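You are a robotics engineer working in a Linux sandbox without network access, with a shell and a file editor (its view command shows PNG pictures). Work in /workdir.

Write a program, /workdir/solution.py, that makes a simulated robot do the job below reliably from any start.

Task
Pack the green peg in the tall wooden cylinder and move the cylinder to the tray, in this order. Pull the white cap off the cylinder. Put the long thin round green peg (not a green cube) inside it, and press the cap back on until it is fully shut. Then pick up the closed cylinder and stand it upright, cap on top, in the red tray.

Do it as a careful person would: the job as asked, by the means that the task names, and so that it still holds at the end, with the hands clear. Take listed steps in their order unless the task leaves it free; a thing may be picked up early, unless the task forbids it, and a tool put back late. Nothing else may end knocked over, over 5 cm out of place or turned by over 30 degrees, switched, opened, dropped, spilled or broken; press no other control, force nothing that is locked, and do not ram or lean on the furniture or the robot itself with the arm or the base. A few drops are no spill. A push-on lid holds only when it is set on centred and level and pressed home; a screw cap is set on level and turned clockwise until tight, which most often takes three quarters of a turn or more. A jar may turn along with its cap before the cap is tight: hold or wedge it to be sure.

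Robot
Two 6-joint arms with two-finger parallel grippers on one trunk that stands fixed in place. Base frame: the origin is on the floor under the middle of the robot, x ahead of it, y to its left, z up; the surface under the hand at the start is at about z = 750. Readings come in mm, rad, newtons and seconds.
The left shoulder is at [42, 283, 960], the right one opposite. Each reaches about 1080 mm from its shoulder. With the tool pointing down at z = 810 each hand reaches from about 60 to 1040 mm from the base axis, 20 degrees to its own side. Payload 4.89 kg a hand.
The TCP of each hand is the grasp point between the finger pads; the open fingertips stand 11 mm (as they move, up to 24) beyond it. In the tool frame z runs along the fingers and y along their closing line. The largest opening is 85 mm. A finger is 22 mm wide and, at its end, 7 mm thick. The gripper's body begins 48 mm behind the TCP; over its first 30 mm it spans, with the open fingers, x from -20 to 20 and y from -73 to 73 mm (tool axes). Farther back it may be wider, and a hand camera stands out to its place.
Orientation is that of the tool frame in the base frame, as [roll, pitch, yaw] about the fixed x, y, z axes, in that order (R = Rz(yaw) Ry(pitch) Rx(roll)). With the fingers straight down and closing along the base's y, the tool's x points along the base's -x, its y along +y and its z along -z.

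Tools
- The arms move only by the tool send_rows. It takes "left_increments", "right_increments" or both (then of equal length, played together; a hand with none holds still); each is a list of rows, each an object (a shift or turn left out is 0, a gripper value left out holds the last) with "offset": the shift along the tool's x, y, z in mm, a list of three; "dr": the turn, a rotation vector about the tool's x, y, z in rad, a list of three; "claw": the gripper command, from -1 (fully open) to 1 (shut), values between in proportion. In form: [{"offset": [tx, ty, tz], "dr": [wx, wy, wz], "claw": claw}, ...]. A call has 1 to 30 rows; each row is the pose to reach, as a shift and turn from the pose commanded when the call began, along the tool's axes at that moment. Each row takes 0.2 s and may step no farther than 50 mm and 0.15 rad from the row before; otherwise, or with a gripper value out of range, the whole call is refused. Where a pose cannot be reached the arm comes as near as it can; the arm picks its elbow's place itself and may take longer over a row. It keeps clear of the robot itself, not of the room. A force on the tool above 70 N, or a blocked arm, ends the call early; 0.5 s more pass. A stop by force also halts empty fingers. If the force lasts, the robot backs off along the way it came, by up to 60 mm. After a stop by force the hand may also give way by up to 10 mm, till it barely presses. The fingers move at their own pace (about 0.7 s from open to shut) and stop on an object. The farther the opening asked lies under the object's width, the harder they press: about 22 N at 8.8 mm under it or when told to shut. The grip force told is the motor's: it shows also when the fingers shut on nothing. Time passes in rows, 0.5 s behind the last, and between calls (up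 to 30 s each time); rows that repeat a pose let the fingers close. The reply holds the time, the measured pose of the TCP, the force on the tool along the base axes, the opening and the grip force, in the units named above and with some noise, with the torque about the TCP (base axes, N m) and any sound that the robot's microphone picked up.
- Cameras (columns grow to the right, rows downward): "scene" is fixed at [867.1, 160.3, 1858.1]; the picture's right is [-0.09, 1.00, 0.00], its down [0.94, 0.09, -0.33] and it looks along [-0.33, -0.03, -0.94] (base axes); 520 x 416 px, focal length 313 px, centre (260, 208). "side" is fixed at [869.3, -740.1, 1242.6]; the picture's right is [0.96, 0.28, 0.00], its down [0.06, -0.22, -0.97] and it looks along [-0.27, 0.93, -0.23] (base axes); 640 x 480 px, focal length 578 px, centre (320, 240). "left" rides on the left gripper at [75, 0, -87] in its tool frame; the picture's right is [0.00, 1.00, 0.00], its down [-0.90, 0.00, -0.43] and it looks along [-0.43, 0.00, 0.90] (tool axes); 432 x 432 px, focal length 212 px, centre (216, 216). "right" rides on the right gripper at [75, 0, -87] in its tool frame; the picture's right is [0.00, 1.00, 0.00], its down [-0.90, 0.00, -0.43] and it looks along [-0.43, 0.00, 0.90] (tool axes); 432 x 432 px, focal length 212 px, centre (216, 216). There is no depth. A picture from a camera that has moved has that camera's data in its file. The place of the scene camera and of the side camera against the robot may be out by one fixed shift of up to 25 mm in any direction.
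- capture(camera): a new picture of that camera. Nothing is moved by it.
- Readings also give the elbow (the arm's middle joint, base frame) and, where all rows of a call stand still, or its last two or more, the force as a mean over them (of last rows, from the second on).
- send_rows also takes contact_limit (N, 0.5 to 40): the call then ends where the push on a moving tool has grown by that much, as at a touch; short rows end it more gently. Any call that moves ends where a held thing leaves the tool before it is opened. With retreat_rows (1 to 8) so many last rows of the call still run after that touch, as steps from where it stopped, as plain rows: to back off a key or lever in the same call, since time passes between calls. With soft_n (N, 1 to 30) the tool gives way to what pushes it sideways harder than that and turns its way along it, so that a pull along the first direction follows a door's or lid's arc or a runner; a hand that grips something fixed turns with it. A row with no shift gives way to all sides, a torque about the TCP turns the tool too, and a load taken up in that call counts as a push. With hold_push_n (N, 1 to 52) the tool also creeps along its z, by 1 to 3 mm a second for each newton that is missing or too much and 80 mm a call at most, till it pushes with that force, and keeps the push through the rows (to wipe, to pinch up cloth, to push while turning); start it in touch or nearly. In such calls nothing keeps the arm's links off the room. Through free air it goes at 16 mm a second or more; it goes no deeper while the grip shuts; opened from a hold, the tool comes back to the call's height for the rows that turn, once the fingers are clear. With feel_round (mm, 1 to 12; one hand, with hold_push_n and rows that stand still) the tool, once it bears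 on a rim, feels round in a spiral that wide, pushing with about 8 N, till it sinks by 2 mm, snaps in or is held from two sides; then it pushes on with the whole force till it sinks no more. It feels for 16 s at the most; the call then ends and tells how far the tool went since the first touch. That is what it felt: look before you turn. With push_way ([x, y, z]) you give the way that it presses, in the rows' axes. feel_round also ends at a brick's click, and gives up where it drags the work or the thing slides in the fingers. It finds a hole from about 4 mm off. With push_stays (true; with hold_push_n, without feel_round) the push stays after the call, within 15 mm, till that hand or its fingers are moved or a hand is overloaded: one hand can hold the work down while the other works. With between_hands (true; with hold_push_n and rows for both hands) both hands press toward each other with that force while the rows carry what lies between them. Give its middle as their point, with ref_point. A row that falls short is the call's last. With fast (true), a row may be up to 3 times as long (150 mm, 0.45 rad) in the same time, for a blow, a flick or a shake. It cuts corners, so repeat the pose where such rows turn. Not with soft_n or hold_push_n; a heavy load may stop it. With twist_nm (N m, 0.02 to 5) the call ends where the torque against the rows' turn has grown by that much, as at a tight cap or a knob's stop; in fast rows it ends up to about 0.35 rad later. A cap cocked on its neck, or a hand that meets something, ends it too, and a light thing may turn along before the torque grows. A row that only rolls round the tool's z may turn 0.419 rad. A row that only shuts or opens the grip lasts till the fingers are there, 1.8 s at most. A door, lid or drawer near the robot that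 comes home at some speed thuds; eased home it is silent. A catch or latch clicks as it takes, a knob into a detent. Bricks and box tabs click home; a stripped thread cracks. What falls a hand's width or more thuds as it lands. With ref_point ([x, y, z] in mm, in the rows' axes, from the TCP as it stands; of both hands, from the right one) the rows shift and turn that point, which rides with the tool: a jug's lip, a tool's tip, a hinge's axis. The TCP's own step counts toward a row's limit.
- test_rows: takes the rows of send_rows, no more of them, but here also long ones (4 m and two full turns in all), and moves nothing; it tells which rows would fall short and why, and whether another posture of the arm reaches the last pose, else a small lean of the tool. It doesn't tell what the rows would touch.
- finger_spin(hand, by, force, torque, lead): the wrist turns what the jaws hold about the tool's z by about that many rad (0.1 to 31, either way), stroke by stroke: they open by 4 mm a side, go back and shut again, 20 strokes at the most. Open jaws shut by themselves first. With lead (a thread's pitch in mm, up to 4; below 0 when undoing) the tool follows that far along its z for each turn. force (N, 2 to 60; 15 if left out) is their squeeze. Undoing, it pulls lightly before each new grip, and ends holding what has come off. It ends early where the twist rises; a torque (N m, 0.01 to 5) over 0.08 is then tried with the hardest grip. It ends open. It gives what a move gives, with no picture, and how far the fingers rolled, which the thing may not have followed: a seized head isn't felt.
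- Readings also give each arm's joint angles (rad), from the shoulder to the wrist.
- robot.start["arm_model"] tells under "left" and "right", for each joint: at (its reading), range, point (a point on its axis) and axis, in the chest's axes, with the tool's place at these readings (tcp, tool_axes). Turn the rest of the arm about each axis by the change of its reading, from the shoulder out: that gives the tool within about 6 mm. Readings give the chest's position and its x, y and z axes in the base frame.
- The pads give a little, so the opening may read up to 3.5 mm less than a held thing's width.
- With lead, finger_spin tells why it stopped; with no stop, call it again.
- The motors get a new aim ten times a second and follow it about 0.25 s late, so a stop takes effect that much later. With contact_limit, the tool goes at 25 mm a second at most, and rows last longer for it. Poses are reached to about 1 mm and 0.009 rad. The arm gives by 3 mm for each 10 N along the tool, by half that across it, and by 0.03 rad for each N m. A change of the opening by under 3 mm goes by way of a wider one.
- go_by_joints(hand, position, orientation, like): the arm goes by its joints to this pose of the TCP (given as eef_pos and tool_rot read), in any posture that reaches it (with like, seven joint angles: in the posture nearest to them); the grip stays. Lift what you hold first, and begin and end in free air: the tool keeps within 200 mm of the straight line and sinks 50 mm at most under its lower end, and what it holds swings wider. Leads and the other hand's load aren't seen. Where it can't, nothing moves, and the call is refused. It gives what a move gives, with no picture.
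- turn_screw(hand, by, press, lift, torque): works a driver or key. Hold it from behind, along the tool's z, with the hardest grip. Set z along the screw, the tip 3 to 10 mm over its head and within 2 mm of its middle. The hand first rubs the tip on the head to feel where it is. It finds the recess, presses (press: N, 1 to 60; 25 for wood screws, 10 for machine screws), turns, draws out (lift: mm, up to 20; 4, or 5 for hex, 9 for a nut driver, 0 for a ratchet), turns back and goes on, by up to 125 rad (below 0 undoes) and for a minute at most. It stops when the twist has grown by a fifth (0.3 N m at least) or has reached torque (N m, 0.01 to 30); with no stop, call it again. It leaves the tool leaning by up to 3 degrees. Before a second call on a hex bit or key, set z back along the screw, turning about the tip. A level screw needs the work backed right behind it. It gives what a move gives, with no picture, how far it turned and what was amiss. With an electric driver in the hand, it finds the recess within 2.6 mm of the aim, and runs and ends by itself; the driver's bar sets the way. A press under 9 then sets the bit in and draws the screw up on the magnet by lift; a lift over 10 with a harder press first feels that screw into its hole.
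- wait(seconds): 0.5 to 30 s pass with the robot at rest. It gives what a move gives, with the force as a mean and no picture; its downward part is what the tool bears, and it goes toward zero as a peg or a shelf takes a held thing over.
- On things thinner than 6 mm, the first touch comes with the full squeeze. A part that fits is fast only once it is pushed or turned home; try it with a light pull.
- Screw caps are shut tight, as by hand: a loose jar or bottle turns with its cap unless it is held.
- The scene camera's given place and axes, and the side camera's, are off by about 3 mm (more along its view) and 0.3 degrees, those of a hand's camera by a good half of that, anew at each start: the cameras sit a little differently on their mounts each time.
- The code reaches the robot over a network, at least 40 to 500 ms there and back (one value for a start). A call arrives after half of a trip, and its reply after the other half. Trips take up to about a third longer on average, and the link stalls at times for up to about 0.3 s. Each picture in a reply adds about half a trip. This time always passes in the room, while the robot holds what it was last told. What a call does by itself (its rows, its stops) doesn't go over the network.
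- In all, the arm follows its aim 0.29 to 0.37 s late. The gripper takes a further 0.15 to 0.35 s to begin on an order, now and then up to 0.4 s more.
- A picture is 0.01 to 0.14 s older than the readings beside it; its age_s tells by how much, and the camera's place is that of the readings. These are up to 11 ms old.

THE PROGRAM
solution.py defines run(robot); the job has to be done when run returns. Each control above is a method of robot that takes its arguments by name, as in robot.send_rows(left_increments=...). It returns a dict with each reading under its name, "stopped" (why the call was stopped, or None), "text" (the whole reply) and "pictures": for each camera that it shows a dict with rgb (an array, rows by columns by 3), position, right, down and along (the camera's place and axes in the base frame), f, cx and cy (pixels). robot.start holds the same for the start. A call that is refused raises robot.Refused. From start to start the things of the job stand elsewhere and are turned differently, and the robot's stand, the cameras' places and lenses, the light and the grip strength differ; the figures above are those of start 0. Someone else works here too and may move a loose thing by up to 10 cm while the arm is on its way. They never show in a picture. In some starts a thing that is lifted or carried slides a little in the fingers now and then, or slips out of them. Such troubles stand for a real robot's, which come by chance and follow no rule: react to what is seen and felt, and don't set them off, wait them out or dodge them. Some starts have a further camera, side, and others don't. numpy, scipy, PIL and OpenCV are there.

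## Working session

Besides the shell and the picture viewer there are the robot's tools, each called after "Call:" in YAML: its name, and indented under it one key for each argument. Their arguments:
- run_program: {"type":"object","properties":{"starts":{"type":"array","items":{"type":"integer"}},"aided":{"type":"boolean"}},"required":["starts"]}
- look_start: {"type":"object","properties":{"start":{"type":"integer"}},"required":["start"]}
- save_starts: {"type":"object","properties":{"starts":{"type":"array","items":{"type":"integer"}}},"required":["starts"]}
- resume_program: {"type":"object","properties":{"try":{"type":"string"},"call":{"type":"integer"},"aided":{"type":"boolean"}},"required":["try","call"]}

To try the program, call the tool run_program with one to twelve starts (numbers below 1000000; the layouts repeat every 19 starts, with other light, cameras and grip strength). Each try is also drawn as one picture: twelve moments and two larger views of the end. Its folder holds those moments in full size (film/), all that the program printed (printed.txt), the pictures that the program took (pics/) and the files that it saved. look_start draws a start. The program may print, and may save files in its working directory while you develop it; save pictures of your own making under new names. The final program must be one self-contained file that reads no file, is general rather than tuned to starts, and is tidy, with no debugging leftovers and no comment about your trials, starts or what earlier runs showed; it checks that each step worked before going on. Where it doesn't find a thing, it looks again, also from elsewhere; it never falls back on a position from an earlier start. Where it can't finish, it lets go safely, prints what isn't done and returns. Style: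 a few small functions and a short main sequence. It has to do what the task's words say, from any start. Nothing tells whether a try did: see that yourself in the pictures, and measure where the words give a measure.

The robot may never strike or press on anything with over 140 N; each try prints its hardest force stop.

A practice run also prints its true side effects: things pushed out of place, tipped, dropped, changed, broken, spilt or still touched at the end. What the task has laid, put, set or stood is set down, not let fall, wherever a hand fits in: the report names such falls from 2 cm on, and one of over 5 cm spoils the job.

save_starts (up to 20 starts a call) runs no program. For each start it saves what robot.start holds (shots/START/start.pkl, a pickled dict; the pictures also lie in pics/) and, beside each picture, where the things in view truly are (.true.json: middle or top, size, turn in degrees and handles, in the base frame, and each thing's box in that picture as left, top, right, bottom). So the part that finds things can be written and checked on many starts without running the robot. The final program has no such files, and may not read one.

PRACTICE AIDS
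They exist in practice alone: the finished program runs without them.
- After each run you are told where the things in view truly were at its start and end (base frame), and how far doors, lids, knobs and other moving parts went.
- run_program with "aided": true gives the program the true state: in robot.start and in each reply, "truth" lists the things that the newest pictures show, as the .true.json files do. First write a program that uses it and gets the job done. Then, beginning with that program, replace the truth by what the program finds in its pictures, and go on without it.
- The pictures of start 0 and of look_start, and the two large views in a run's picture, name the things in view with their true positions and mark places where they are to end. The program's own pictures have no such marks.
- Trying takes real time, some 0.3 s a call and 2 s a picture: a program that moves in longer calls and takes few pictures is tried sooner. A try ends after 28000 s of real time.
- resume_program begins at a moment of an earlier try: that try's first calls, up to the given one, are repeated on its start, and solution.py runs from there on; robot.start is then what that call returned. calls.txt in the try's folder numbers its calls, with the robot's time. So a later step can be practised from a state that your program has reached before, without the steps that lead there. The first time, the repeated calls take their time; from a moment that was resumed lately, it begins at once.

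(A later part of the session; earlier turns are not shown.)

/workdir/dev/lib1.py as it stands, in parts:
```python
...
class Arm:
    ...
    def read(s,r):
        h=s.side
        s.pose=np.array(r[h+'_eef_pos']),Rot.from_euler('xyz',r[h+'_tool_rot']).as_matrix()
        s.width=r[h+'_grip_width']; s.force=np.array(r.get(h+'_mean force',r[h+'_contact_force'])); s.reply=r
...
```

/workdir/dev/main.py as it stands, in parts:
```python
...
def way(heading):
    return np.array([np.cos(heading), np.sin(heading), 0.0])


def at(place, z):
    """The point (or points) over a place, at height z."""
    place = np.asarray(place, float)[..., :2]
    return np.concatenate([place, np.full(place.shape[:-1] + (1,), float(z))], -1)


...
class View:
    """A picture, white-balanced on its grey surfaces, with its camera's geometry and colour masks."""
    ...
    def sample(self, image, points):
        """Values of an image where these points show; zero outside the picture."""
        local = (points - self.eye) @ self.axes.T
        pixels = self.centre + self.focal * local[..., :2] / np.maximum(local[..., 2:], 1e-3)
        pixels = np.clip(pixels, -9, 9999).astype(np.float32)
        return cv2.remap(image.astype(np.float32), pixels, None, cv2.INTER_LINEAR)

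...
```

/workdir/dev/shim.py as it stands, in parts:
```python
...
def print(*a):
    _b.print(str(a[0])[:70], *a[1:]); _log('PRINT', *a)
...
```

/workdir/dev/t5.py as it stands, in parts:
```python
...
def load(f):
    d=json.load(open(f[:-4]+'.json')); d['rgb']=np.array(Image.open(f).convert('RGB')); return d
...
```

Call:
run_program:
  starts: [1001,1002,1003,1004,1005,1006,1007,1008,1009,1010]

```text
start 1001: the program ran to its end; ended at 234 s after 147 calls; force stops 0; side effects: none; picture: runs/019_start1001/film.png
truly, at the start (base frame, mm): wooden cylinder middle [999.0, 64.0, 868.0], turned -65.0 degrees; thin peg middle [574.0, -79.0, 758.0], turned -87.0 degrees; tray red top [660.0, 30.0, 754.0], turned 90.0 degrees; cube middle [640.0, 203.0, 787.0], turned 148.0 degrees; cube middle [472.0, 193.0, 762.0], turned 147.0 degrees; glue bottle middle [620.0, 311.0, 774.0], turned -88.0 degrees; cube middle [489.0, 142.0, 762.0], turned 148.0 degrees; cube middle [603.0, 220.0, 762.0], turned 132.0 degrees
truly, at the end (base frame, mm): wooden cylinder middle [659.0, 30.0, 872.0], turned -74.0 degrees; thin peg middle [665.0, 31.0, 797.0], turned -90.0 degrees; tray red top [660.0, 29.0, 754.0], turned 90.0 degrees; white cylinder cap middle [659.0, 30.0, 981.0], turned -74.0 degrees; hazelnut drink bottle middle [464.0, 43.0, 779.0], turned -129.0 degrees; cube middle [489.0, 142.0, 762.0], turned 148.0 degrees; bottle cap middle [523.0, -6.0, 778.0], turned -129.0 degrees; cube middle [472.0, 193.0, 762.0], turned 147.0 degrees; cube middle [394.0, 172.0, 762.0], turned 132.0 degrees; cube middle [567.0, 6.0, 762.0], turned 96.0 degrees; cube middle [397.0, 7.0, 762.0], turned 130.0 degrees; cube middle [640.0, 203.0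, 787.0], turned 148.0 degrees; cube middle [603.0, 220.0, 762.0], turned 132.0 degrees; cube middle [494.0, -70.0, 762.0], turned 141.0 degrees; cube middle [641.0, 201.0, 762.0], turned 103.0 degrees; cube middle [347.0, -34.0, 762.0], turned 145.0 degrees
Done: the closed tube stands in the tray with the peg inside.

start 1002: the program ran to its end; ended at 220 s after 129 calls; force stops 0; side effects: none; picture: runs/019_start1002/film.png
truly, at the start (base frame, mm): wooden cylinder middle [700.0, -53.0, 868.0], turned -74.0 degrees; thin peg middle [574.0, -28.0, 758.0], turned -87.0 degrees; tray red top [660.0, 80.0, 754.0], turned 90.0 degrees; white cylinder cap middle [700.0, -53.0, 977.0], turned -74.0 degrees
truly, at the end (base frame, mm): wooden cylinder middle [661.0, 80.0, 872.0], turned -66.0 degrees; thin peg middle [660.0, 80.0, 797.0], turned -12.0 degrees; tray red top [660.0, 80.0, 754.0], turned 90.0 degrees; white cylinder cap middle [661.0, 80.0, 981.0], turned -67.0 degrees; hazelnut drink bottle middle [464.0, 93.0, 779.0], turned -129.0 degrees; bottle cap middle [523.0, 44.0, 778.0], turned -129.0 degrees; cube middle [489.0, 192.0, 762.0], turned 148.0 degrees; cube middle [472.0, 243.0, 762.0], turned 147.0 degrees; cube middle [567.0, 56.0, 762.0], turned 96.0 degrees; cube middle [397.0, 57.0, 762.0], turned 130.0 degrees; cube middle [394.0, 222.0, 762.0], turned 132.0 degrees; cube middle [640.0, 253.0, 787.0], turned 148.0 degrees; cube middle [494.0, -20.0, 762.0], turned 141.0 degrees; cube middle [603.0, 271.0, 762.0], turned 132.0 degrees; cube middle [347.0, 16.0, 762.0], turned 145.0 degrees; sorting tray middle [660.0, 80.0, 764.0], turned 90.0 degrees
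Setback: the peg has moved.
Done: the closed tube stands in the tray with the peg inside.

start 1003: the program ran to its end; ended at 238 s after 145 calls; force stops 0; side effects: none; picture: runs/019_start1003/film.png
truly, at the start (base frame, mm): wooden cylinder middle [959.0, 27.0, 868.0], turned -164.0 degrees; thin peg middle [574.0, -79.0, 758.0], turned -87.0 degrees; tray red top [660.0, 30.0, 754.0], turned 90.0 degrees; cube middle [426.0, -175.0, 762.0], turned 123.0 degrees
truly, at the end (base frame, mm): wooden cylinder middle [659.0, 32.0, 872.0], turned -170.0 degrees; thin peg middle [660.0, 34.0, 797.0], turned -70.0 degrees; tray red top [661.0, 30.0, 754.0], turned 90.0 degrees; white cylinder cap middle [659.0, 32.0, 981.0], turned -170.0 degrees; hazelnut drink bottle middle [464.0, 43.0, 779.0], turned -129.0 degrees; cube middle [489.0, 142.0, 762.0], turned 148.0 degrees; bottle cap middle [523.0, -6.0, 778.0], turned -129.0 degrees; cube middle [472.0, 193.0, 762.0], turned 147.0 degrees; cube middle [394.0, 172.0, 762.0], turned 132.0 degrees; cube middle [567.0, 6.0, 762.0], turned 96.0 degrees; cube middle [640.0, 203.0, 787.0], turned 148.0 degrees; cube middle [397.0, 7.0, 762.0], turned 130.0 degrees; cube middle [603.0, 220.0, 762.0], turned 132.0 degrees; cube middle [494.0, -70.0, 762.0], turned 141.0 degrees; cube middle [641.0, 201.0, 762.0], turned 103.0 degrees; sorting tray middle [661.0, 30.0, 764.0], turned 90.0 degrees
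Done: the closed tube stands in the tray with the peg inside.

start 1004: the program ran to its end; ended at 232 s after 140 calls; force stops 0; side effects: none; picture: runs/019_start1004/film.png
truly, at the start (base frame, mm): wooden cylinder middle [946.0, 99.0, 868.0], turned 56.0 degrees; thin peg middle [574.0, -79.0, 758.0], turned -87.0 degrees; tray red top [660.0, 30.0, 754.0], turned 90.0 degrees; cube middle [640.0, 203.0, 787.0], turned 148.0 degrees; cube middle [472.0, 193.0, 762.0], turned 147.0 degrees; toy rolling pin middle [477.0, 367.0, 770.0], turned -21.0 degrees; rolling pin handle middle [477.0, 367.0, 770.0], turned to 0.0 degrees (shut 0.0, open 360.0); glue bottle middle [620.0, 311.0, 774.0], turned -88.0 degrees
truly, at the end (base frame, mm): wooden cylinder middle [660.0, 31.0, 872.0], turned 51.0 degrees; thin peg middle [661.0, 33.0, 797.0], turned -94.0 degrees; tray red top [660.0, 30.0, 754.0], turned 90.0 degrees; white cylinder cap middle [660.0, 31.0, 981.0], turned 53.0 degrees; hazelnut drink bottle middle [464.0, 43.0, 779.0], turned -129.0 degrees; cube middle [489.0, 142.0, 762.0], turned 148.0 degrees; bottle cap middle [523.0, -6.0, 778.0], turned -129.0 degrees; cube middle [472.0, 193.0, 762.0], turned 147.0 degrees; cube middle [567.0, 6.0, 762.0], turned 96.0 degrees; cube middle [394.0, 172.0, 762.0], turned 132.0 degrees; cube middle [640.0, 203.0, 787.0], turned 148.0 degrees; cube middle [397.0, 7.0, 762.0], turned 130.0 degrees; cube middle [603.0, 220.0, 762.0], turned 132.0 degrees; cube middle [494.0, -70.0, 762.0], turned 141.0 degrees; cube middle [641.0, 201.0, 762.0], turned 103.0 degrees; sorting tray middle [660.0, 30.0, 764.0], turned 90.0 degrees
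truly, parts that move: rolling pin handle turns from 0 (shut) to 360 (open) degrees: 0 at the start, 0 to 0 on the way, 0 at the end
Done: the closed tube stands in the tray with the peg inside.

start 1005: the program ran to its end; ended at 239 s after 149 calls; force stops 0; side effects: none; picture: runs/019_start1005/film.png
truly, at the start (base frame, mm): wooden cylinder middle [860.0, 75.0, 868.0], turned 178.0 degrees; thin peg middle [524.0, -29.0, 758.0], turned -87.0 degrees; tray red top [610.0, 80.0, 754.0], turned 90.0 degrees
truly, at the end (base frame, mm): wooden cylinder middle [611.0, 73.0, 872.0], turned 165.0 degrees; thin peg middle [614.0, 72.0, 797.0], turned -58.0 degrees; tray red top [610.0, 80.0, 754.0], turned 90.0 degrees; white cylinder cap middle [611.0, 73.0, 981.0], turned 156.0 degrees; hazelnut drink bottle middle [414.0, 93.0, 779.0], turned -129.0 degrees; bottle cap middle [473.0, 44.0, 778.0], turned -129.0 degrees; cube middle [439.0, 192.0, 762.0], turned 148.0 degrees; cube middle [422.0, 243.0, 762.0], turned 147.0 degrees; cube middle [517.0, 56.0, 762.0], turned 96.0 degrees; cube middle [347.0, 57.0, 762.0], turned 130.0 degrees; cube middle [344.0, 222.0, 762.0], turned 132.0 degrees; cube middle [590.0, 253.0, 787.0], turned 148.0 degrees; cube middle [444.0, -20.0, 762.0], turned 141.0 degrees; cube middle [553.0, 270.0, 762.0], turned 132.0 degrees; cube middle [297.0, 16.0, 762.0], turned 145.0 degrees; cube middle [591.0, 251.0, 762.0], turned 103.0 degrees
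Done: the closed tube stands in the tray with the peg inside.

start 1006: the program ran to its end; ended at 272 s after 159 calls; force stops 0; side effects: none; picture: runs/019_start1006/film.png
truly, at the start (base frame, mm): wooden cylinder middle [966.0, 185.0, 868.0], turned -11.0 degrees; thin peg middle [574.0, 21.0, 758.0], turned -87.0 degrees; tray red top [660.0, 130.0, 754.0], turned 90.0 degrees; cube middle [426.0, -75.0, 762.0], turned 123.0 degrees
truly, at the end (base frame, mm): wooden cylinder middle [663.0, 131.0, 872.0], turned -15.0 degrees; thin peg middle [659.0, 135.0, 797.0], turned -6.0 degrees; tray red top [660.0, 130.0, 754.0], turned 90.0 degrees; white cylinder cap middle [663.0, 131.0, 981.0], turned -14.0 degrees; hazelnut drink bottle middle [464.0, 143.0, 779.0], turned -129.0 degrees; bottle cap middle [523.0, 94.0, 778.0], turned -129.0 degrees; cube middle [489.0, 242.0, 762.0], turned 148.0 degrees; cube middle [397.0, 107.0, 762.0], turned 130.0 degrees; cube middle [567.0, 106.0, 762.0], turned 96.0 degrees; cube middle [472.0, 293.0, 762.0], turned 147.0 degrees; cube middle [394.0, 272.0, 762.0], turned 132.0 degrees; cube middle [494.0, 30.0, 762.0], turned 141.0 degrees; cube middle [640.0, 303.0, 787.0], turned 148.0 degrees; cube middle [347.0, 66.0, 762.0], turned 145.0 degrees; cube middle [603.0, 320.0, 762.0], turned 132.0 degrees; sorting tray middle [660.0, 130.0, 764.0], turned 90.0 degrees
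Setback: the peg has moved.
Done: the closed tube stands in the tray with the peg inside.

start 1007: the program ran to its end; ended at 254 s after 147 calls; force stops 0; side effects: none; picture: runs/019_start1007/film.png
truly, at the start (base frame, mm): wooden cylinder middle [968.0, 99.0, 868.0], turned -57.0 degrees; thin peg middle [524.0, -29.0, 758.0], turned -87.0 degrees; tray red top [610.0, 80.0, 754.0], turned 90.0 degrees
truly, at the end (base frame, mm): wooden cylinder middle [608.0, 79.0, 872.0], turned -65.0 degrees; thin peg middle [607.0, 77.0, 797.0], turned -97.0 degrees; tray red top [610.0, 80.0, 754.0], turned 90.0 degrees; white cylinder cap middle [608.0, 79.0, 981.0], turned -68.0 degrees; hazelnut drink bottle middle [414.0, 93.0, 779.0], turned -129.0 degrees; bottle cap middle [473.0, 44.0, 778.0], turned -129.0 degrees; cube middle [439.0, 192.0, 762.0], turned 148.0 degrees; cube middle [422.0, 243.0, 762.0], turned 147.0 degrees; cube middle [517.0, 56.0, 762.0], turned 96.0 degrees; cube middle [347.0, 57.0, 762.0], turned 130.0 degrees; cube middle [344.0, 222.0, 762.0], turned 132.0 degrees; cube middle [590.0, 253.0, 787.0], turned 148.0 degrees; cube middle [444.0, -20.0, 762.0], turned 141.0 degrees; cube middle [553.0, 270.0, 762.0], turned 132.0 degrees; cube middle [297.0, 16.0, 762.0], turned 145.0 degrees; cube middle [591.0, 251.0, 762.0], turned 103.0 degrees
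Done: the closed tube stands in the tray with the peg inside.

start 1008: the program ran to its end; ended at 304 s after 145 calls; force stops 0; side effects: none; picture: runs/019_start1008/film.png
truly, at the start (base frame, mm): wooden cylinder middle [1022.0, 94.0, 868.0], turned 133.0 degrees; thin peg middle [574.0, -29.0, 758.0], turned -87.0 degrees; tray red top [660.0, 80.0, 754.0], turned 90.0 degrees
truly, at the end (base frame, mm): wooden cylinder middle [664.0, 84.0, 872.0], turned 136.0 degrees; thin peg middle [675.0, 85.0, 797.0], turned -60.0 degrees; tray red top [660.0, 80.0, 754.0], turned 90.0 degrees; white cylinder cap middle [664.0, 84.0, 981.0], turned 136.0 degrees; hazelnut drink bottle middle [464.0, 93.0, 779.0], turned -129.0 degrees; bottle cap middle [523.0, 44.0, 778.0], turned -129.0 degrees; cube middle [489.0, 192.0, 762.0], turned 148.0 degrees; cube middle [472.0, 243.0, 762.0], turned 147.0 degrees; cube middle [567.0, 56.0, 762.0], turned 96.0 degrees; cube middle [397.0, 57.0, 762.0], turned 130.0 degrees; cube middle [394.0, 222.0, 762.0], turned 132.0 degrees; cube middle [640.0, 253.0, 787.0], turned 148.0 degrees; cube middle [494.0, -20.0, 762.0], turned 141.0 degrees; cube middle [603.0, 270.0, 762.0], turned 132.0 degrees; cube middle [347.0, 16.0, 762.0], turned 145.0 degrees; cube middle [641.0, 251.0, 762.0], turned 103.0 degrees
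Done: the closed tube stands in the tray with the peg inside.

start 1009: the program ran to its end; ended at 227 s after 147 calls; force stops 0; side effects: none; picture: runs/019_start1009/film.png
truly, at the start (base frame, mm): wooden cylinder middle [739.0, -57.0, 868.0], turned 25.0 degrees; thin peg middle [624.0, -29.0, 758.0], turned -87.0 degrees; tray red top [710.0, 80.0, 754.0], turned 90.0 degrees; white cylinder cap middle [739.0, -57.0, 977.0], turned 25.0 degrees
truly, at the end (base frame, mm): wooden cylinder middle [718.0, 81.0, 872.0], turned 35.0 degrees; thin peg middle [718.0, 76.0, 797.0], turned -72.0 degrees; tray red top [710.0, 80.0, 754.0], turned 90.0 degrees; white cylinder cap middle [718.0, 81.0, 981.0], turned 35.0 degrees; hazelnut drink bottle middle [514.0, 93.0, 779.0], turned -129.0 degrees; bottle cap middle [573.0, 44.0, 778.0], turned -129.0 degrees; cube middle [539.0, 192.0, 762.0], turned 148.0 degrees; cube middle [522.0, 243.0, 762.0], turned 147.0 degrees; cube middle [617.0, 56.0, 762.0], turned 96.0 degrees; cube middle [447.0, 57.0, 762.0], turned 130.0 degrees; cube middle [444.0, 222.0, 762.0], turned 132.0 degrees; cube middle [690.0, 253.0, 787.0], turned 148.0 degrees; cube middle [544.0, -20.0, 762.0], turned 141.0 degrees; cube middle [653.0, 270.0, 762.0], turned 132.0 degrees; cube middle [397.0, 16.0, 762.0], turned 145.0 degrees; sorting tray middle [710.0, 80.0, 764.0], turned 90.0 degrees
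Done: the closed tube stands in the tray with the peg inside.

start 1010: the program ran to its end; ended at 247 s after 149 calls; force stops 0; side effects: none; picture: runs/019_start1010/film.png
truly, at the start (base frame, mm): wooden cylinder middle [802.0, 74.0, 868.0], turned -142.0 degrees; thin peg middle [524.0, -29.0, 758.0], turned -87.0 degrees; tray red top [625.0, 61.0, 754.0], turned -93.0 degrees
truly, at the end (base frame, mm): wooden cylinder middle [621.0, 62.0, 872.0], turned -148.0 degrees; thin peg middle [623.0, 63.0, 797.0], turned -136.0 degrees; tray red top [625.0, 61.0, 754.0], turned -93.0 degrees; white cylinder cap middle [621.0, 62.0, 981.0], turned -148.0 degrees; hazelnut drink bottle middle [414.0, 93.0, 779.0], turned -129.0 degrees; bottle cap middle [473.0, 44.0, 778.0], turned -129.0 degrees; cube middle [439.0, 192.0, 762.0], turned 148.0 degrees; cube middle [517.0, 59.0, 762.0], turned 86.0 degrees; cube middle [422.0, 243.0, 762.0], turned 147.0 degrees; cube middle [347.0, 57.0, 762.0], turned 130.0 degrees; cube middle [344.0, 222.0, 762.0], turned 132.0 degrees; cube middle [590.0, 253.0, 787.0], turned 148.0 degrees; cube middle [444.0, -20.0, 762.0], turned 141.0 degrees; cube middle [553.0, 270.0, 762.0], turned 132.0 degrees; cube middle [297.0, 16.0, 762.0], turned 145.0 degrees; sorting tray middle [625.0, 61.0, 764.0], turned -93.0 degrees
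Setback: the peg has moved.
Done: the closed tube stands in the tray with the peg inside.
```

```bash
cd /workdir; cmp dev/main.py solution.py && echo same; ls runs/019_start1010 runs/019_start1010/film; ls runs/019_start1010/pics | tr '\n' ' ' | cut -c1-900; echo; head -c 1500 runs/019_start1010/calls.txt; echo; sed -n 55,80p runs/019_start1010/calls.txt | cut -c1-220
```

```text
same
runs/019_start1010:
calls.txt
film
film.png
pics
printed.txt
solution.py

runs/019_start1010/film:
00_0s.png
01_18s.png
02_42s.png
03_54s.png
04_71s.png
05_88s.png
06_108s.png
07_130s.png
08_157s.png
09_175s.png
10_208s.png
11_247s.png
000_left.json 000_left.png 000_right.json 000_right.png 000_scene.json 000_scene.png 000_side.json 000_side.png 002_left.json 002_left.png 004_right.json 004_right.png 008_left.json 008_left.png 011_left.json 011_left.png 014_left.json 014_left.png 017_left.json 017_left.png 019_left.json 019_left.png 021_left.json 021_left.png 025_left.json 025_left.png 029_left.json 029_left.png 034_left.json 034_left.png 038_left.json 038_left.png 040_left.json 040_left.png 044_left.json 044_left.png 046_left.json 046_left.png 049_left.json 049_left.png 051_left.json 051_left.png 055_left.json 055_left.png 071_left.json 071_left.png 075_left.json 075_left.png 079_left.json 079_left.png 084_left.json 084_left.png 087_left.json 087_left.png 091_left.json 091_left.png 097_left.json 097_left.png 100_left.json 100_left.png 102_left.json 102_left.png 107_left.json 107_left.png 111_left.json 111_left.png 114

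1 2.0 s send_rows
2 2.1 s capture
3 4.2 s send_rows
4 4.4 s capture
5 6.9 s send_rows
6 10.3 s send_rows
7 10.5 s capture
8 13.1 s send_rows
9 13.2 s capture
10 14.6 s send_rows
11 16.3 s send_rows
12 16.5 s capture
13 18.2 s send_rows
14 18.4 s capture
15 20.2 s send_rows
16 20.3 s capture
17 22.1 s send_rows
18 22.2 s capture
19 23.8 s send_rows
20 26.1 s send_rows
21 26.3 s capture
22 30.8 s send_rows
23 34.6 s send_rows
24 34.8 s capture
25 42.2 s send_rows
26 43.8 s send_rows
27 46.0 s send_rows
28 46.2 s capture
29 48.7 s send_rows
30 50.3 s send_rows
31 50.4 s capture
32 52.9 s send_rows
33 53.0 s capture
34 54.3 s send_rows
35 56.1 s send_rows
36 56.3 s capture
37 58.0 s send_rows
38 58.1 s capture
39 59.9 s send_rows
40 60.0 s capture
41 61.7 s send_rows
42 61.9 s capture
43 63.4 s send_rows
44 66.0 s send_rows
45 66.1 s capture
46 69.1 s send_rows
47 71.5 s send_rows
48 72.8 s send_rows
49 74.2 s send_rows
50 76.6 s send_rows
51 80.6 s send_rows
52 82.1 s send_rows
53 84.9 s send_rows
54 86.0 s send_rows
55 87.6 s send_rows
56 89.8 s send_rows
57 89.9 s capture
58 92.5 s send_rows
59 95.5 s send_rows
60 95.6 s capture
61 98.3 s send_rows
62 100.9 s send_rows
63 101.1 s capture
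64 102.9 s send_rows
65 105.5 s send_rows
66 107.7 s send_rows
67 107.8 s capture
68 110.4 s send_rows
69 113.0 s send_rows
70 113.1 s capture
71 115.6 s send_rows
72 117.0 s send_rows
73 117.2 s capture
74 120.5 s send_rows
75 122.1 s send_rows
76 124.8 s send_rows
77 127.6 s send_rows
78 127
55 87.6 s send_rows
56 89.8 s send_rows
57 89.9 s capture
58 92.5 s send_rows
59 95.5 s send_rows
60 95.6 s capture
61 98.3 s send_rows
62 100.9 s send_rows
63 101.1 s capture
64 102.9 s send_rows
65 105.5 s send_rows
66 107.7 s send_rows
67 107.8 s capture
68 110.4 s send_rows
69 113.0 s send_rows
70 113.1 s capture
71 115.6 s send_rows
72 117.0 s send_rows
73 117.2 s capture
74 120.5 s send_rows
75 122.1 s send_rows
76 124.8 s send_rows
77 127.6 s send_rows
78 127.8 s capture
79 130.4 s send_rows
80 130.6 s capture
```

View /workdir/runs/019_start1010/film.png

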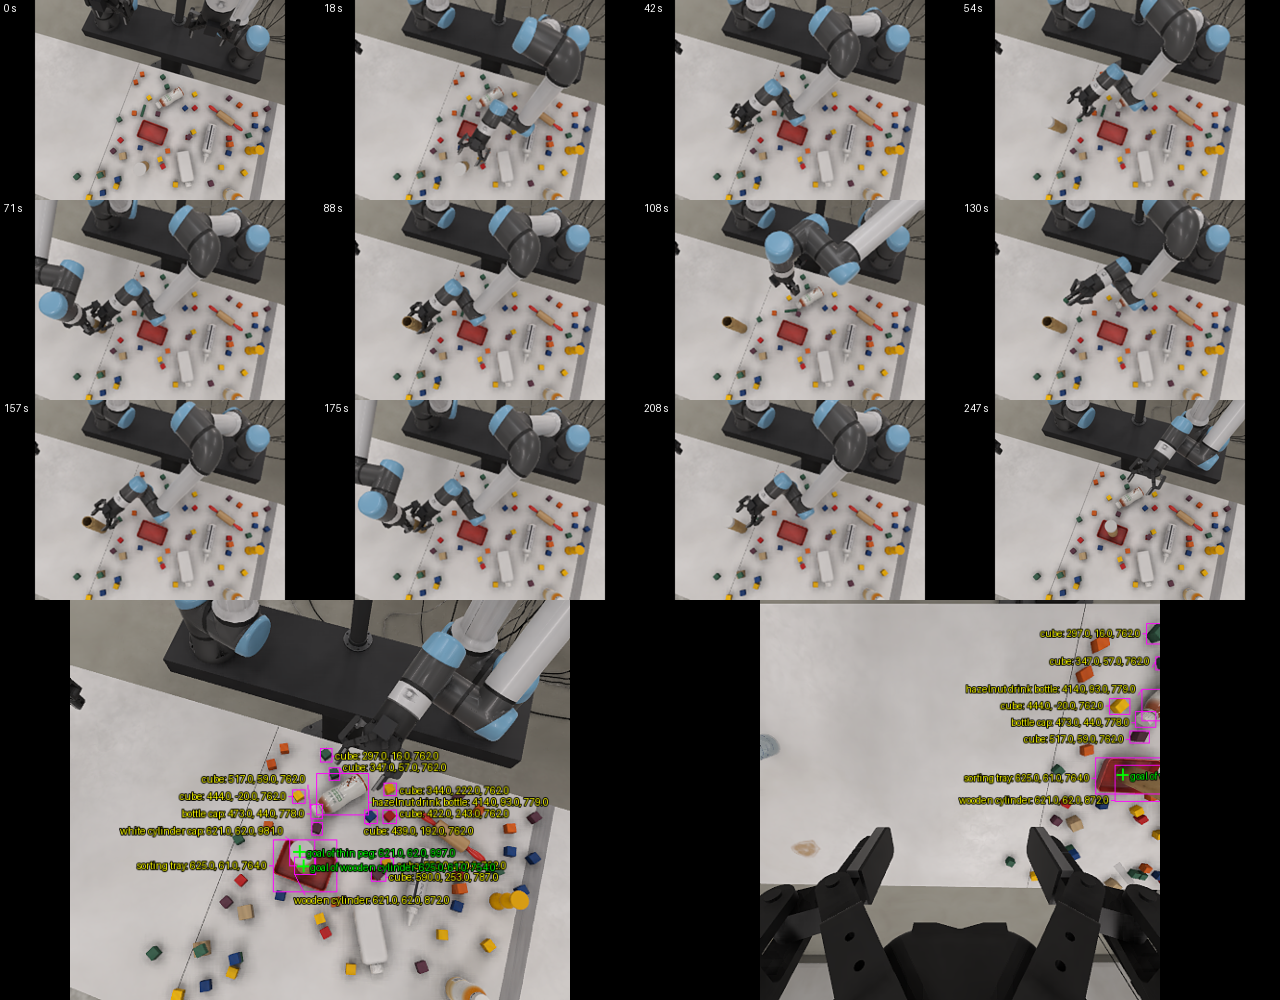

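```bash
cd /workdir; python3 - <<'E'
import json,glob,numpy as np
from PIL import Image, ImageDraw
def tcp(f):
    j=json.load(open(f)); r,d,a=[np.array(j[k]) for k in('right','down','along')]
    x=-0.9*d-0.43*a; z=-0.43*d+0.9*a
    return np.array(j['position'])-75*x+87*z, z
for run in sorted(glob.glob('runs/019_start*')):
    P=[(int(f.split('/')[-1][:3]),)+tcp(f) for f in sorted(glob.glob(run+'/pics/*_left.json'))]
    # a release: the first side view after a view at carrying height
    out=[]
    for (n0,p0,z0),(n1,p1,z1) in zip(P,P[1:]):
        if abs(p0[2]-1053)<6 and -0.6<z0[2]<-0.25 and p1[2]<1000: out.append((n1,round(p1[2]-898)))
    print(run[-4:],'hand height over the grip height at set-down:',out, open(run+'/printed.txt').read().replace('\n',' | ')[:60])
fs=[f for f in sorted(glob.glob('runs/019_start1010/pics/*_left.png')) if 60<=int(f.split('/')[-1][:3])<=80]
print([(f[-12:],tcp(f[:-3]+'json')[0].round()) for f in fs])
W=Image.new('RGB',(432*3,432*((len(fs)+2)//3)))
for i,f in enumerate(fs):
    im=Image.open(f).convert('RGB');ImageDraw.Draw(im).text((4,4),f[-12:],fill='red');W.paste(im,(432*(i%3),432*(i//3)))
W.save('my/pick1010.png')
runs=sorted(glob.glob('runs/019_start*'))
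W=Image.new('RGB',(4*400,3*320))
for i,r in enumerate(runs):
    im=Image.open(sorted(glob.glob(r+'/film/*.png'))[-1]).convert('RGB').resize((400,320));ImageDraw.Draw(im).text((4,4),r[-4:],fill='red');W.paste(im,(400*(i%4),320*(i//4)))
W.save('my/ends019.png')
E
```

```text
1001 hand height over the grip height at set-down: [(38, -1), (172, 4)] Done: the closed tube stands in the tray with the peg inside
1002 hand height over the grip height at set-down: [(154, 6)] Setback: the peg has moved. | Done: the closed tube stands i
1003 hand height over the grip height at set-down: [(36, 1), (171, 3)] Done: the closed tube stands in the tray with the peg inside
1004 hand height over the grip height at set-down: [(36, 0), (165, 5)] Done: the closed tube stands in the tray with the peg inside
1005 hand height over the grip height at set-down: [(34, 0), (174, 73)] Done: the closed tube stands in the tray with the peg inside
1006 hand height over the grip height at set-down: [(34, 5), (186, 6)] Setback: the peg has moved. | Done: the closed tube stands i
1007 hand height over the grip height at set-down: [(34, 2), (173, 4)] Done: the closed tube stands in the tray with the peg inside
1008 hand height over the grip height at set-down: [(37, 0), (175, 6)] Done: the closed tube stands in the tray with the peg inside
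1009 hand height over the grip height at set-down: [(35, 7), (172, 33)] Done: the closed tube stands in the tray with the peg inside
1010 hand height over the grip height at set-down: [(34, -1), (175, 4)] Setback: the peg has moved. | Done: the closed tube stands i
[('071_left.png', array([ 596., -144.,  898.])), ('075_left.png', array([ 477.,   -2., 1089.])), ('079_left.png', array([522., -28., 838.]))]
```

```bash
cd /workdir; python3 - <<'E'
import glob
from PIL import Image, ImageDraw
fs=[f for f in sorted(glob.glob('runs/019_start1010/pics/*_left.png')) if 75<=int(f.split('/')[-1][:3])<=97]
W=Image.new('RGB',(432*3,432*((len(fs)+2)//3)))
for i,f in enumerate(fs):
    im=Image.open(f).convert('RGB');ImageDraw.Draw(im).text((4,4),f[-12:],fill='red');W.paste(im,(432*(i%3),432*(i//3)))
W.save('my/pick1010.png')
E
```

```text
(no output)
```

View /workdir/my/pick1010.png

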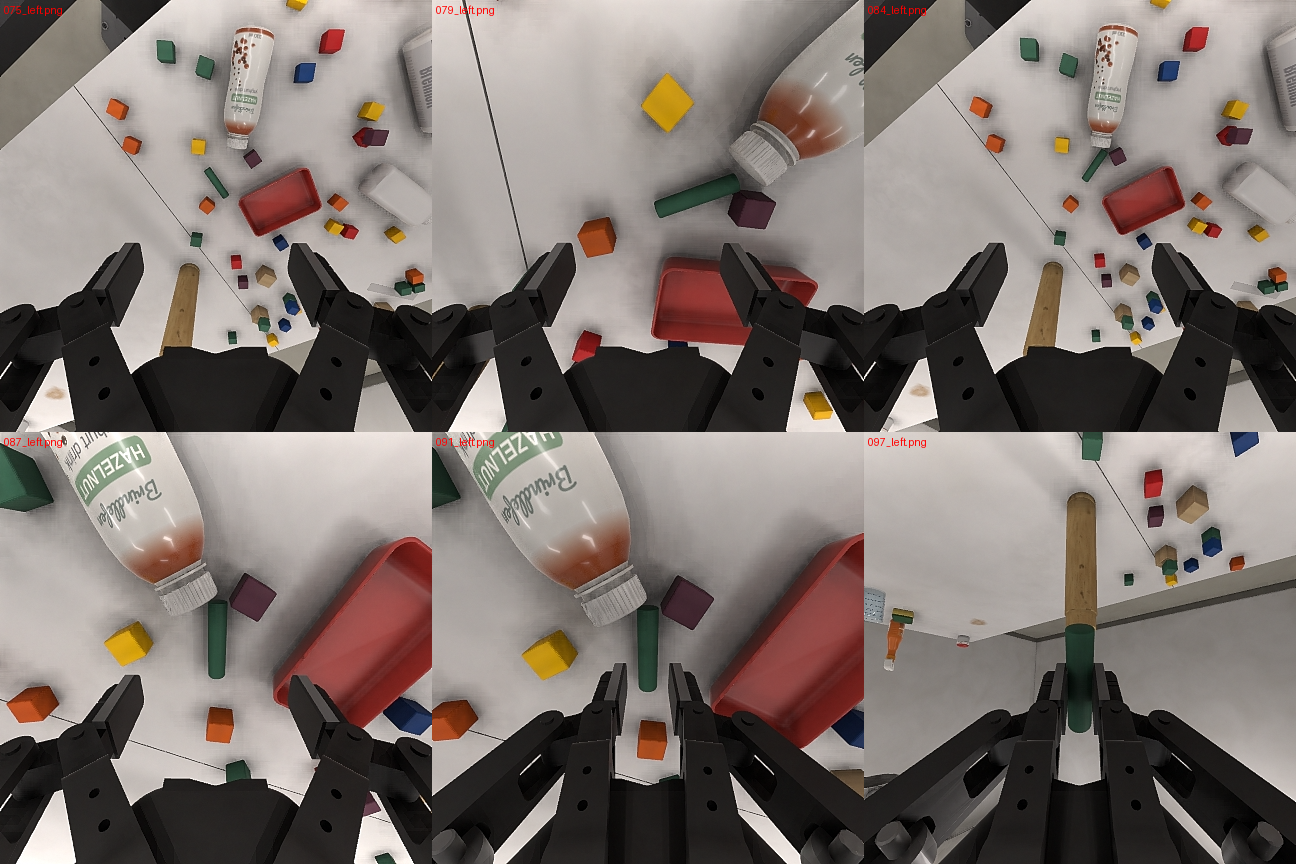

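View /workdir/my/ends019.png

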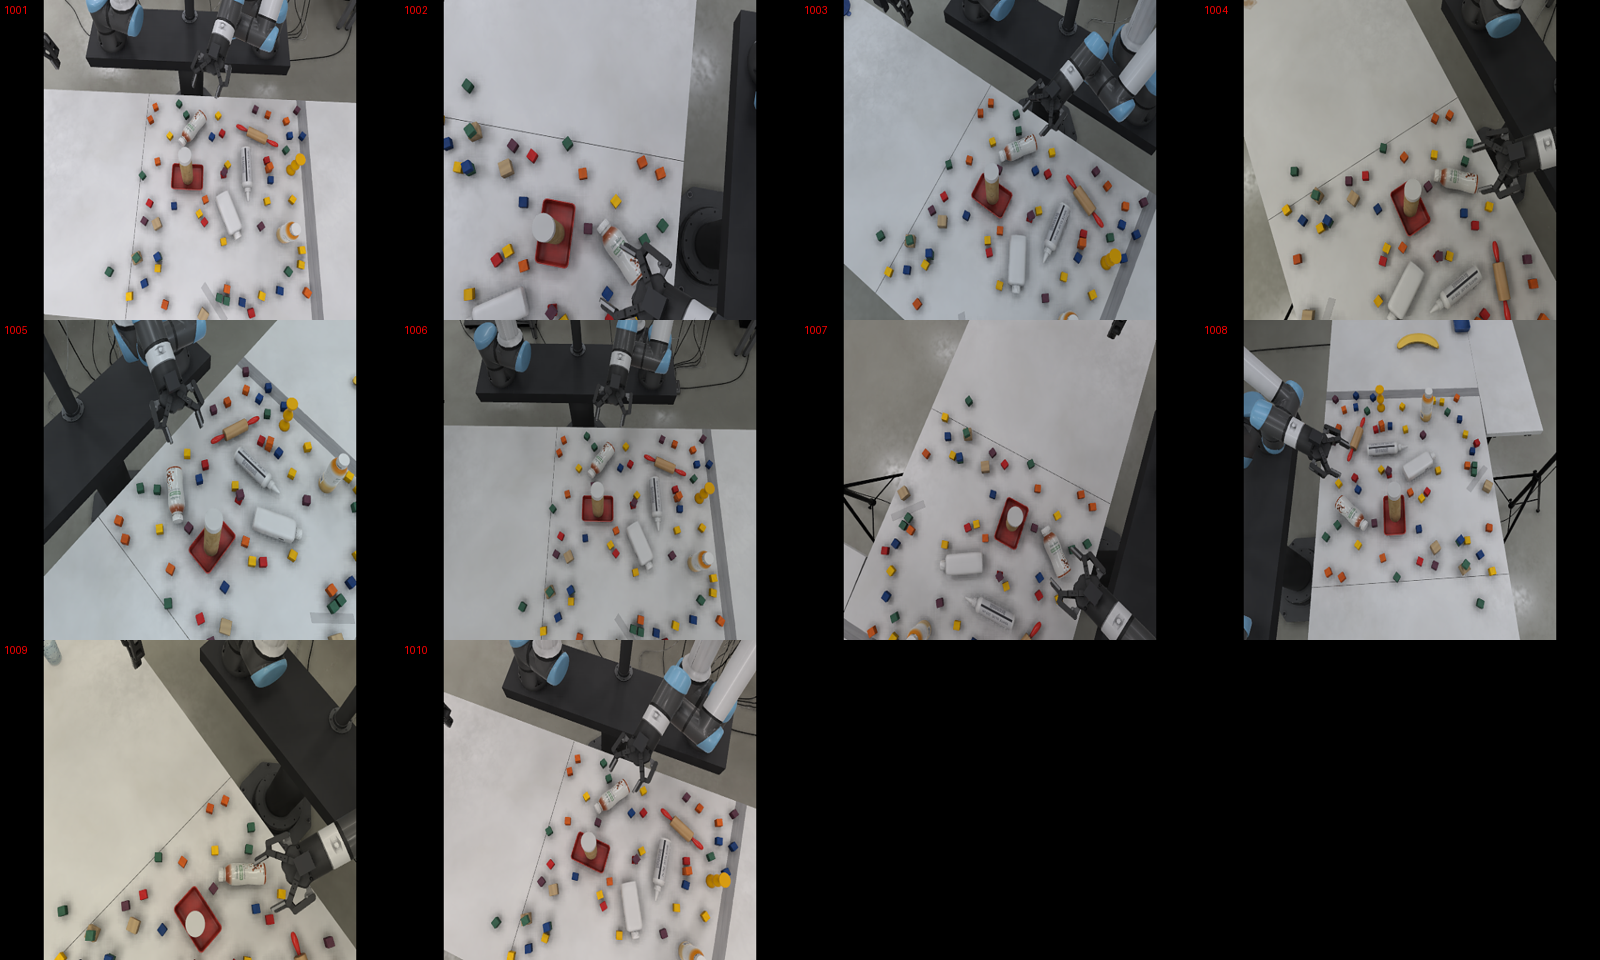

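```bash
cd /workdir; python3 - <<'E'
import json,sys,numpy as np,cv2
sys.path.insert(0,'dev')
from PIL import Image
import main as m
out=[]
for n in ('075','084','091'):
    f=f'runs/019_start1010/pics/{n}_left';j=json.load(open(f+'.json'));j['rgb']=np.array(Image.open(f+'.png').convert('RGB'))
    v=m.View(j);P=np.stack(np.meshgrid(np.arange(477,557,.2),np.arange(16,96,.2),indexing='ij'),-1)
    im=np.dstack([v.sample(j['rgb'][...,c],m.at(P,774.5)) for c in range(3)]).astype(np.uint8).copy()
    for (x,y,a,col) in ((517,56,96,(0,255,255)),(517,59,86,(255,255,0))):
        pts=[np.array([x,y])+12.5*(s*m.way(np.radians(a))[:2]+t*m.way(np.radians(a+90))[:2]) for s,t in((1,1),(1,-1),(-1,-1),(-1,1))]
        cv2.polylines(im,[np.int32([((p[1]-16)*5,(p[0]-477)*5) for p in pts])],True,col,1)
    out.append(np.clip(im*1.5,0,255).astype(np.uint8))
Image.fromarray(np.hstack(out)).save('my/cube1010.png')
E
rm -rf __pycache__; cmp dev/main.py solution.py && cmp solution.py runs/019_start1010/solution.py && echo "solution.py is the tested clean build"
```

```text
solution.py is the tested clean build
```

View /workdir/my/cube1010.png

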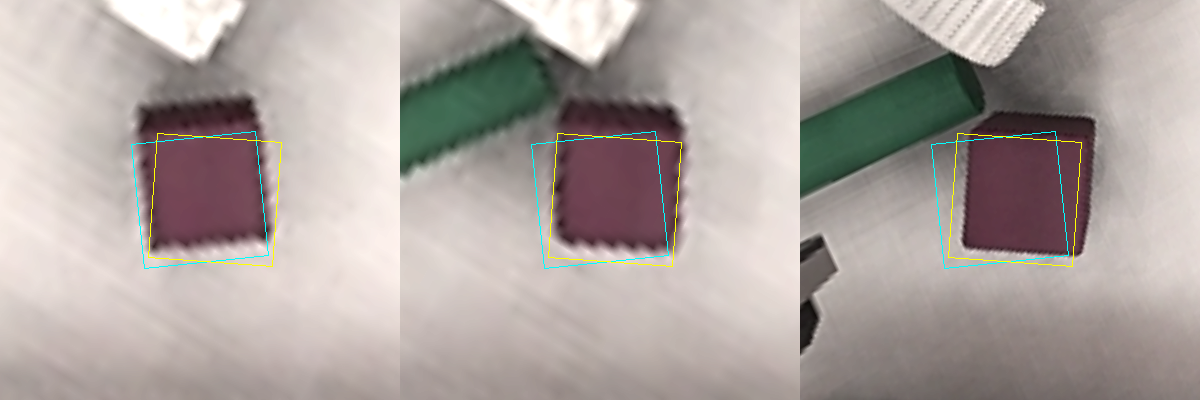

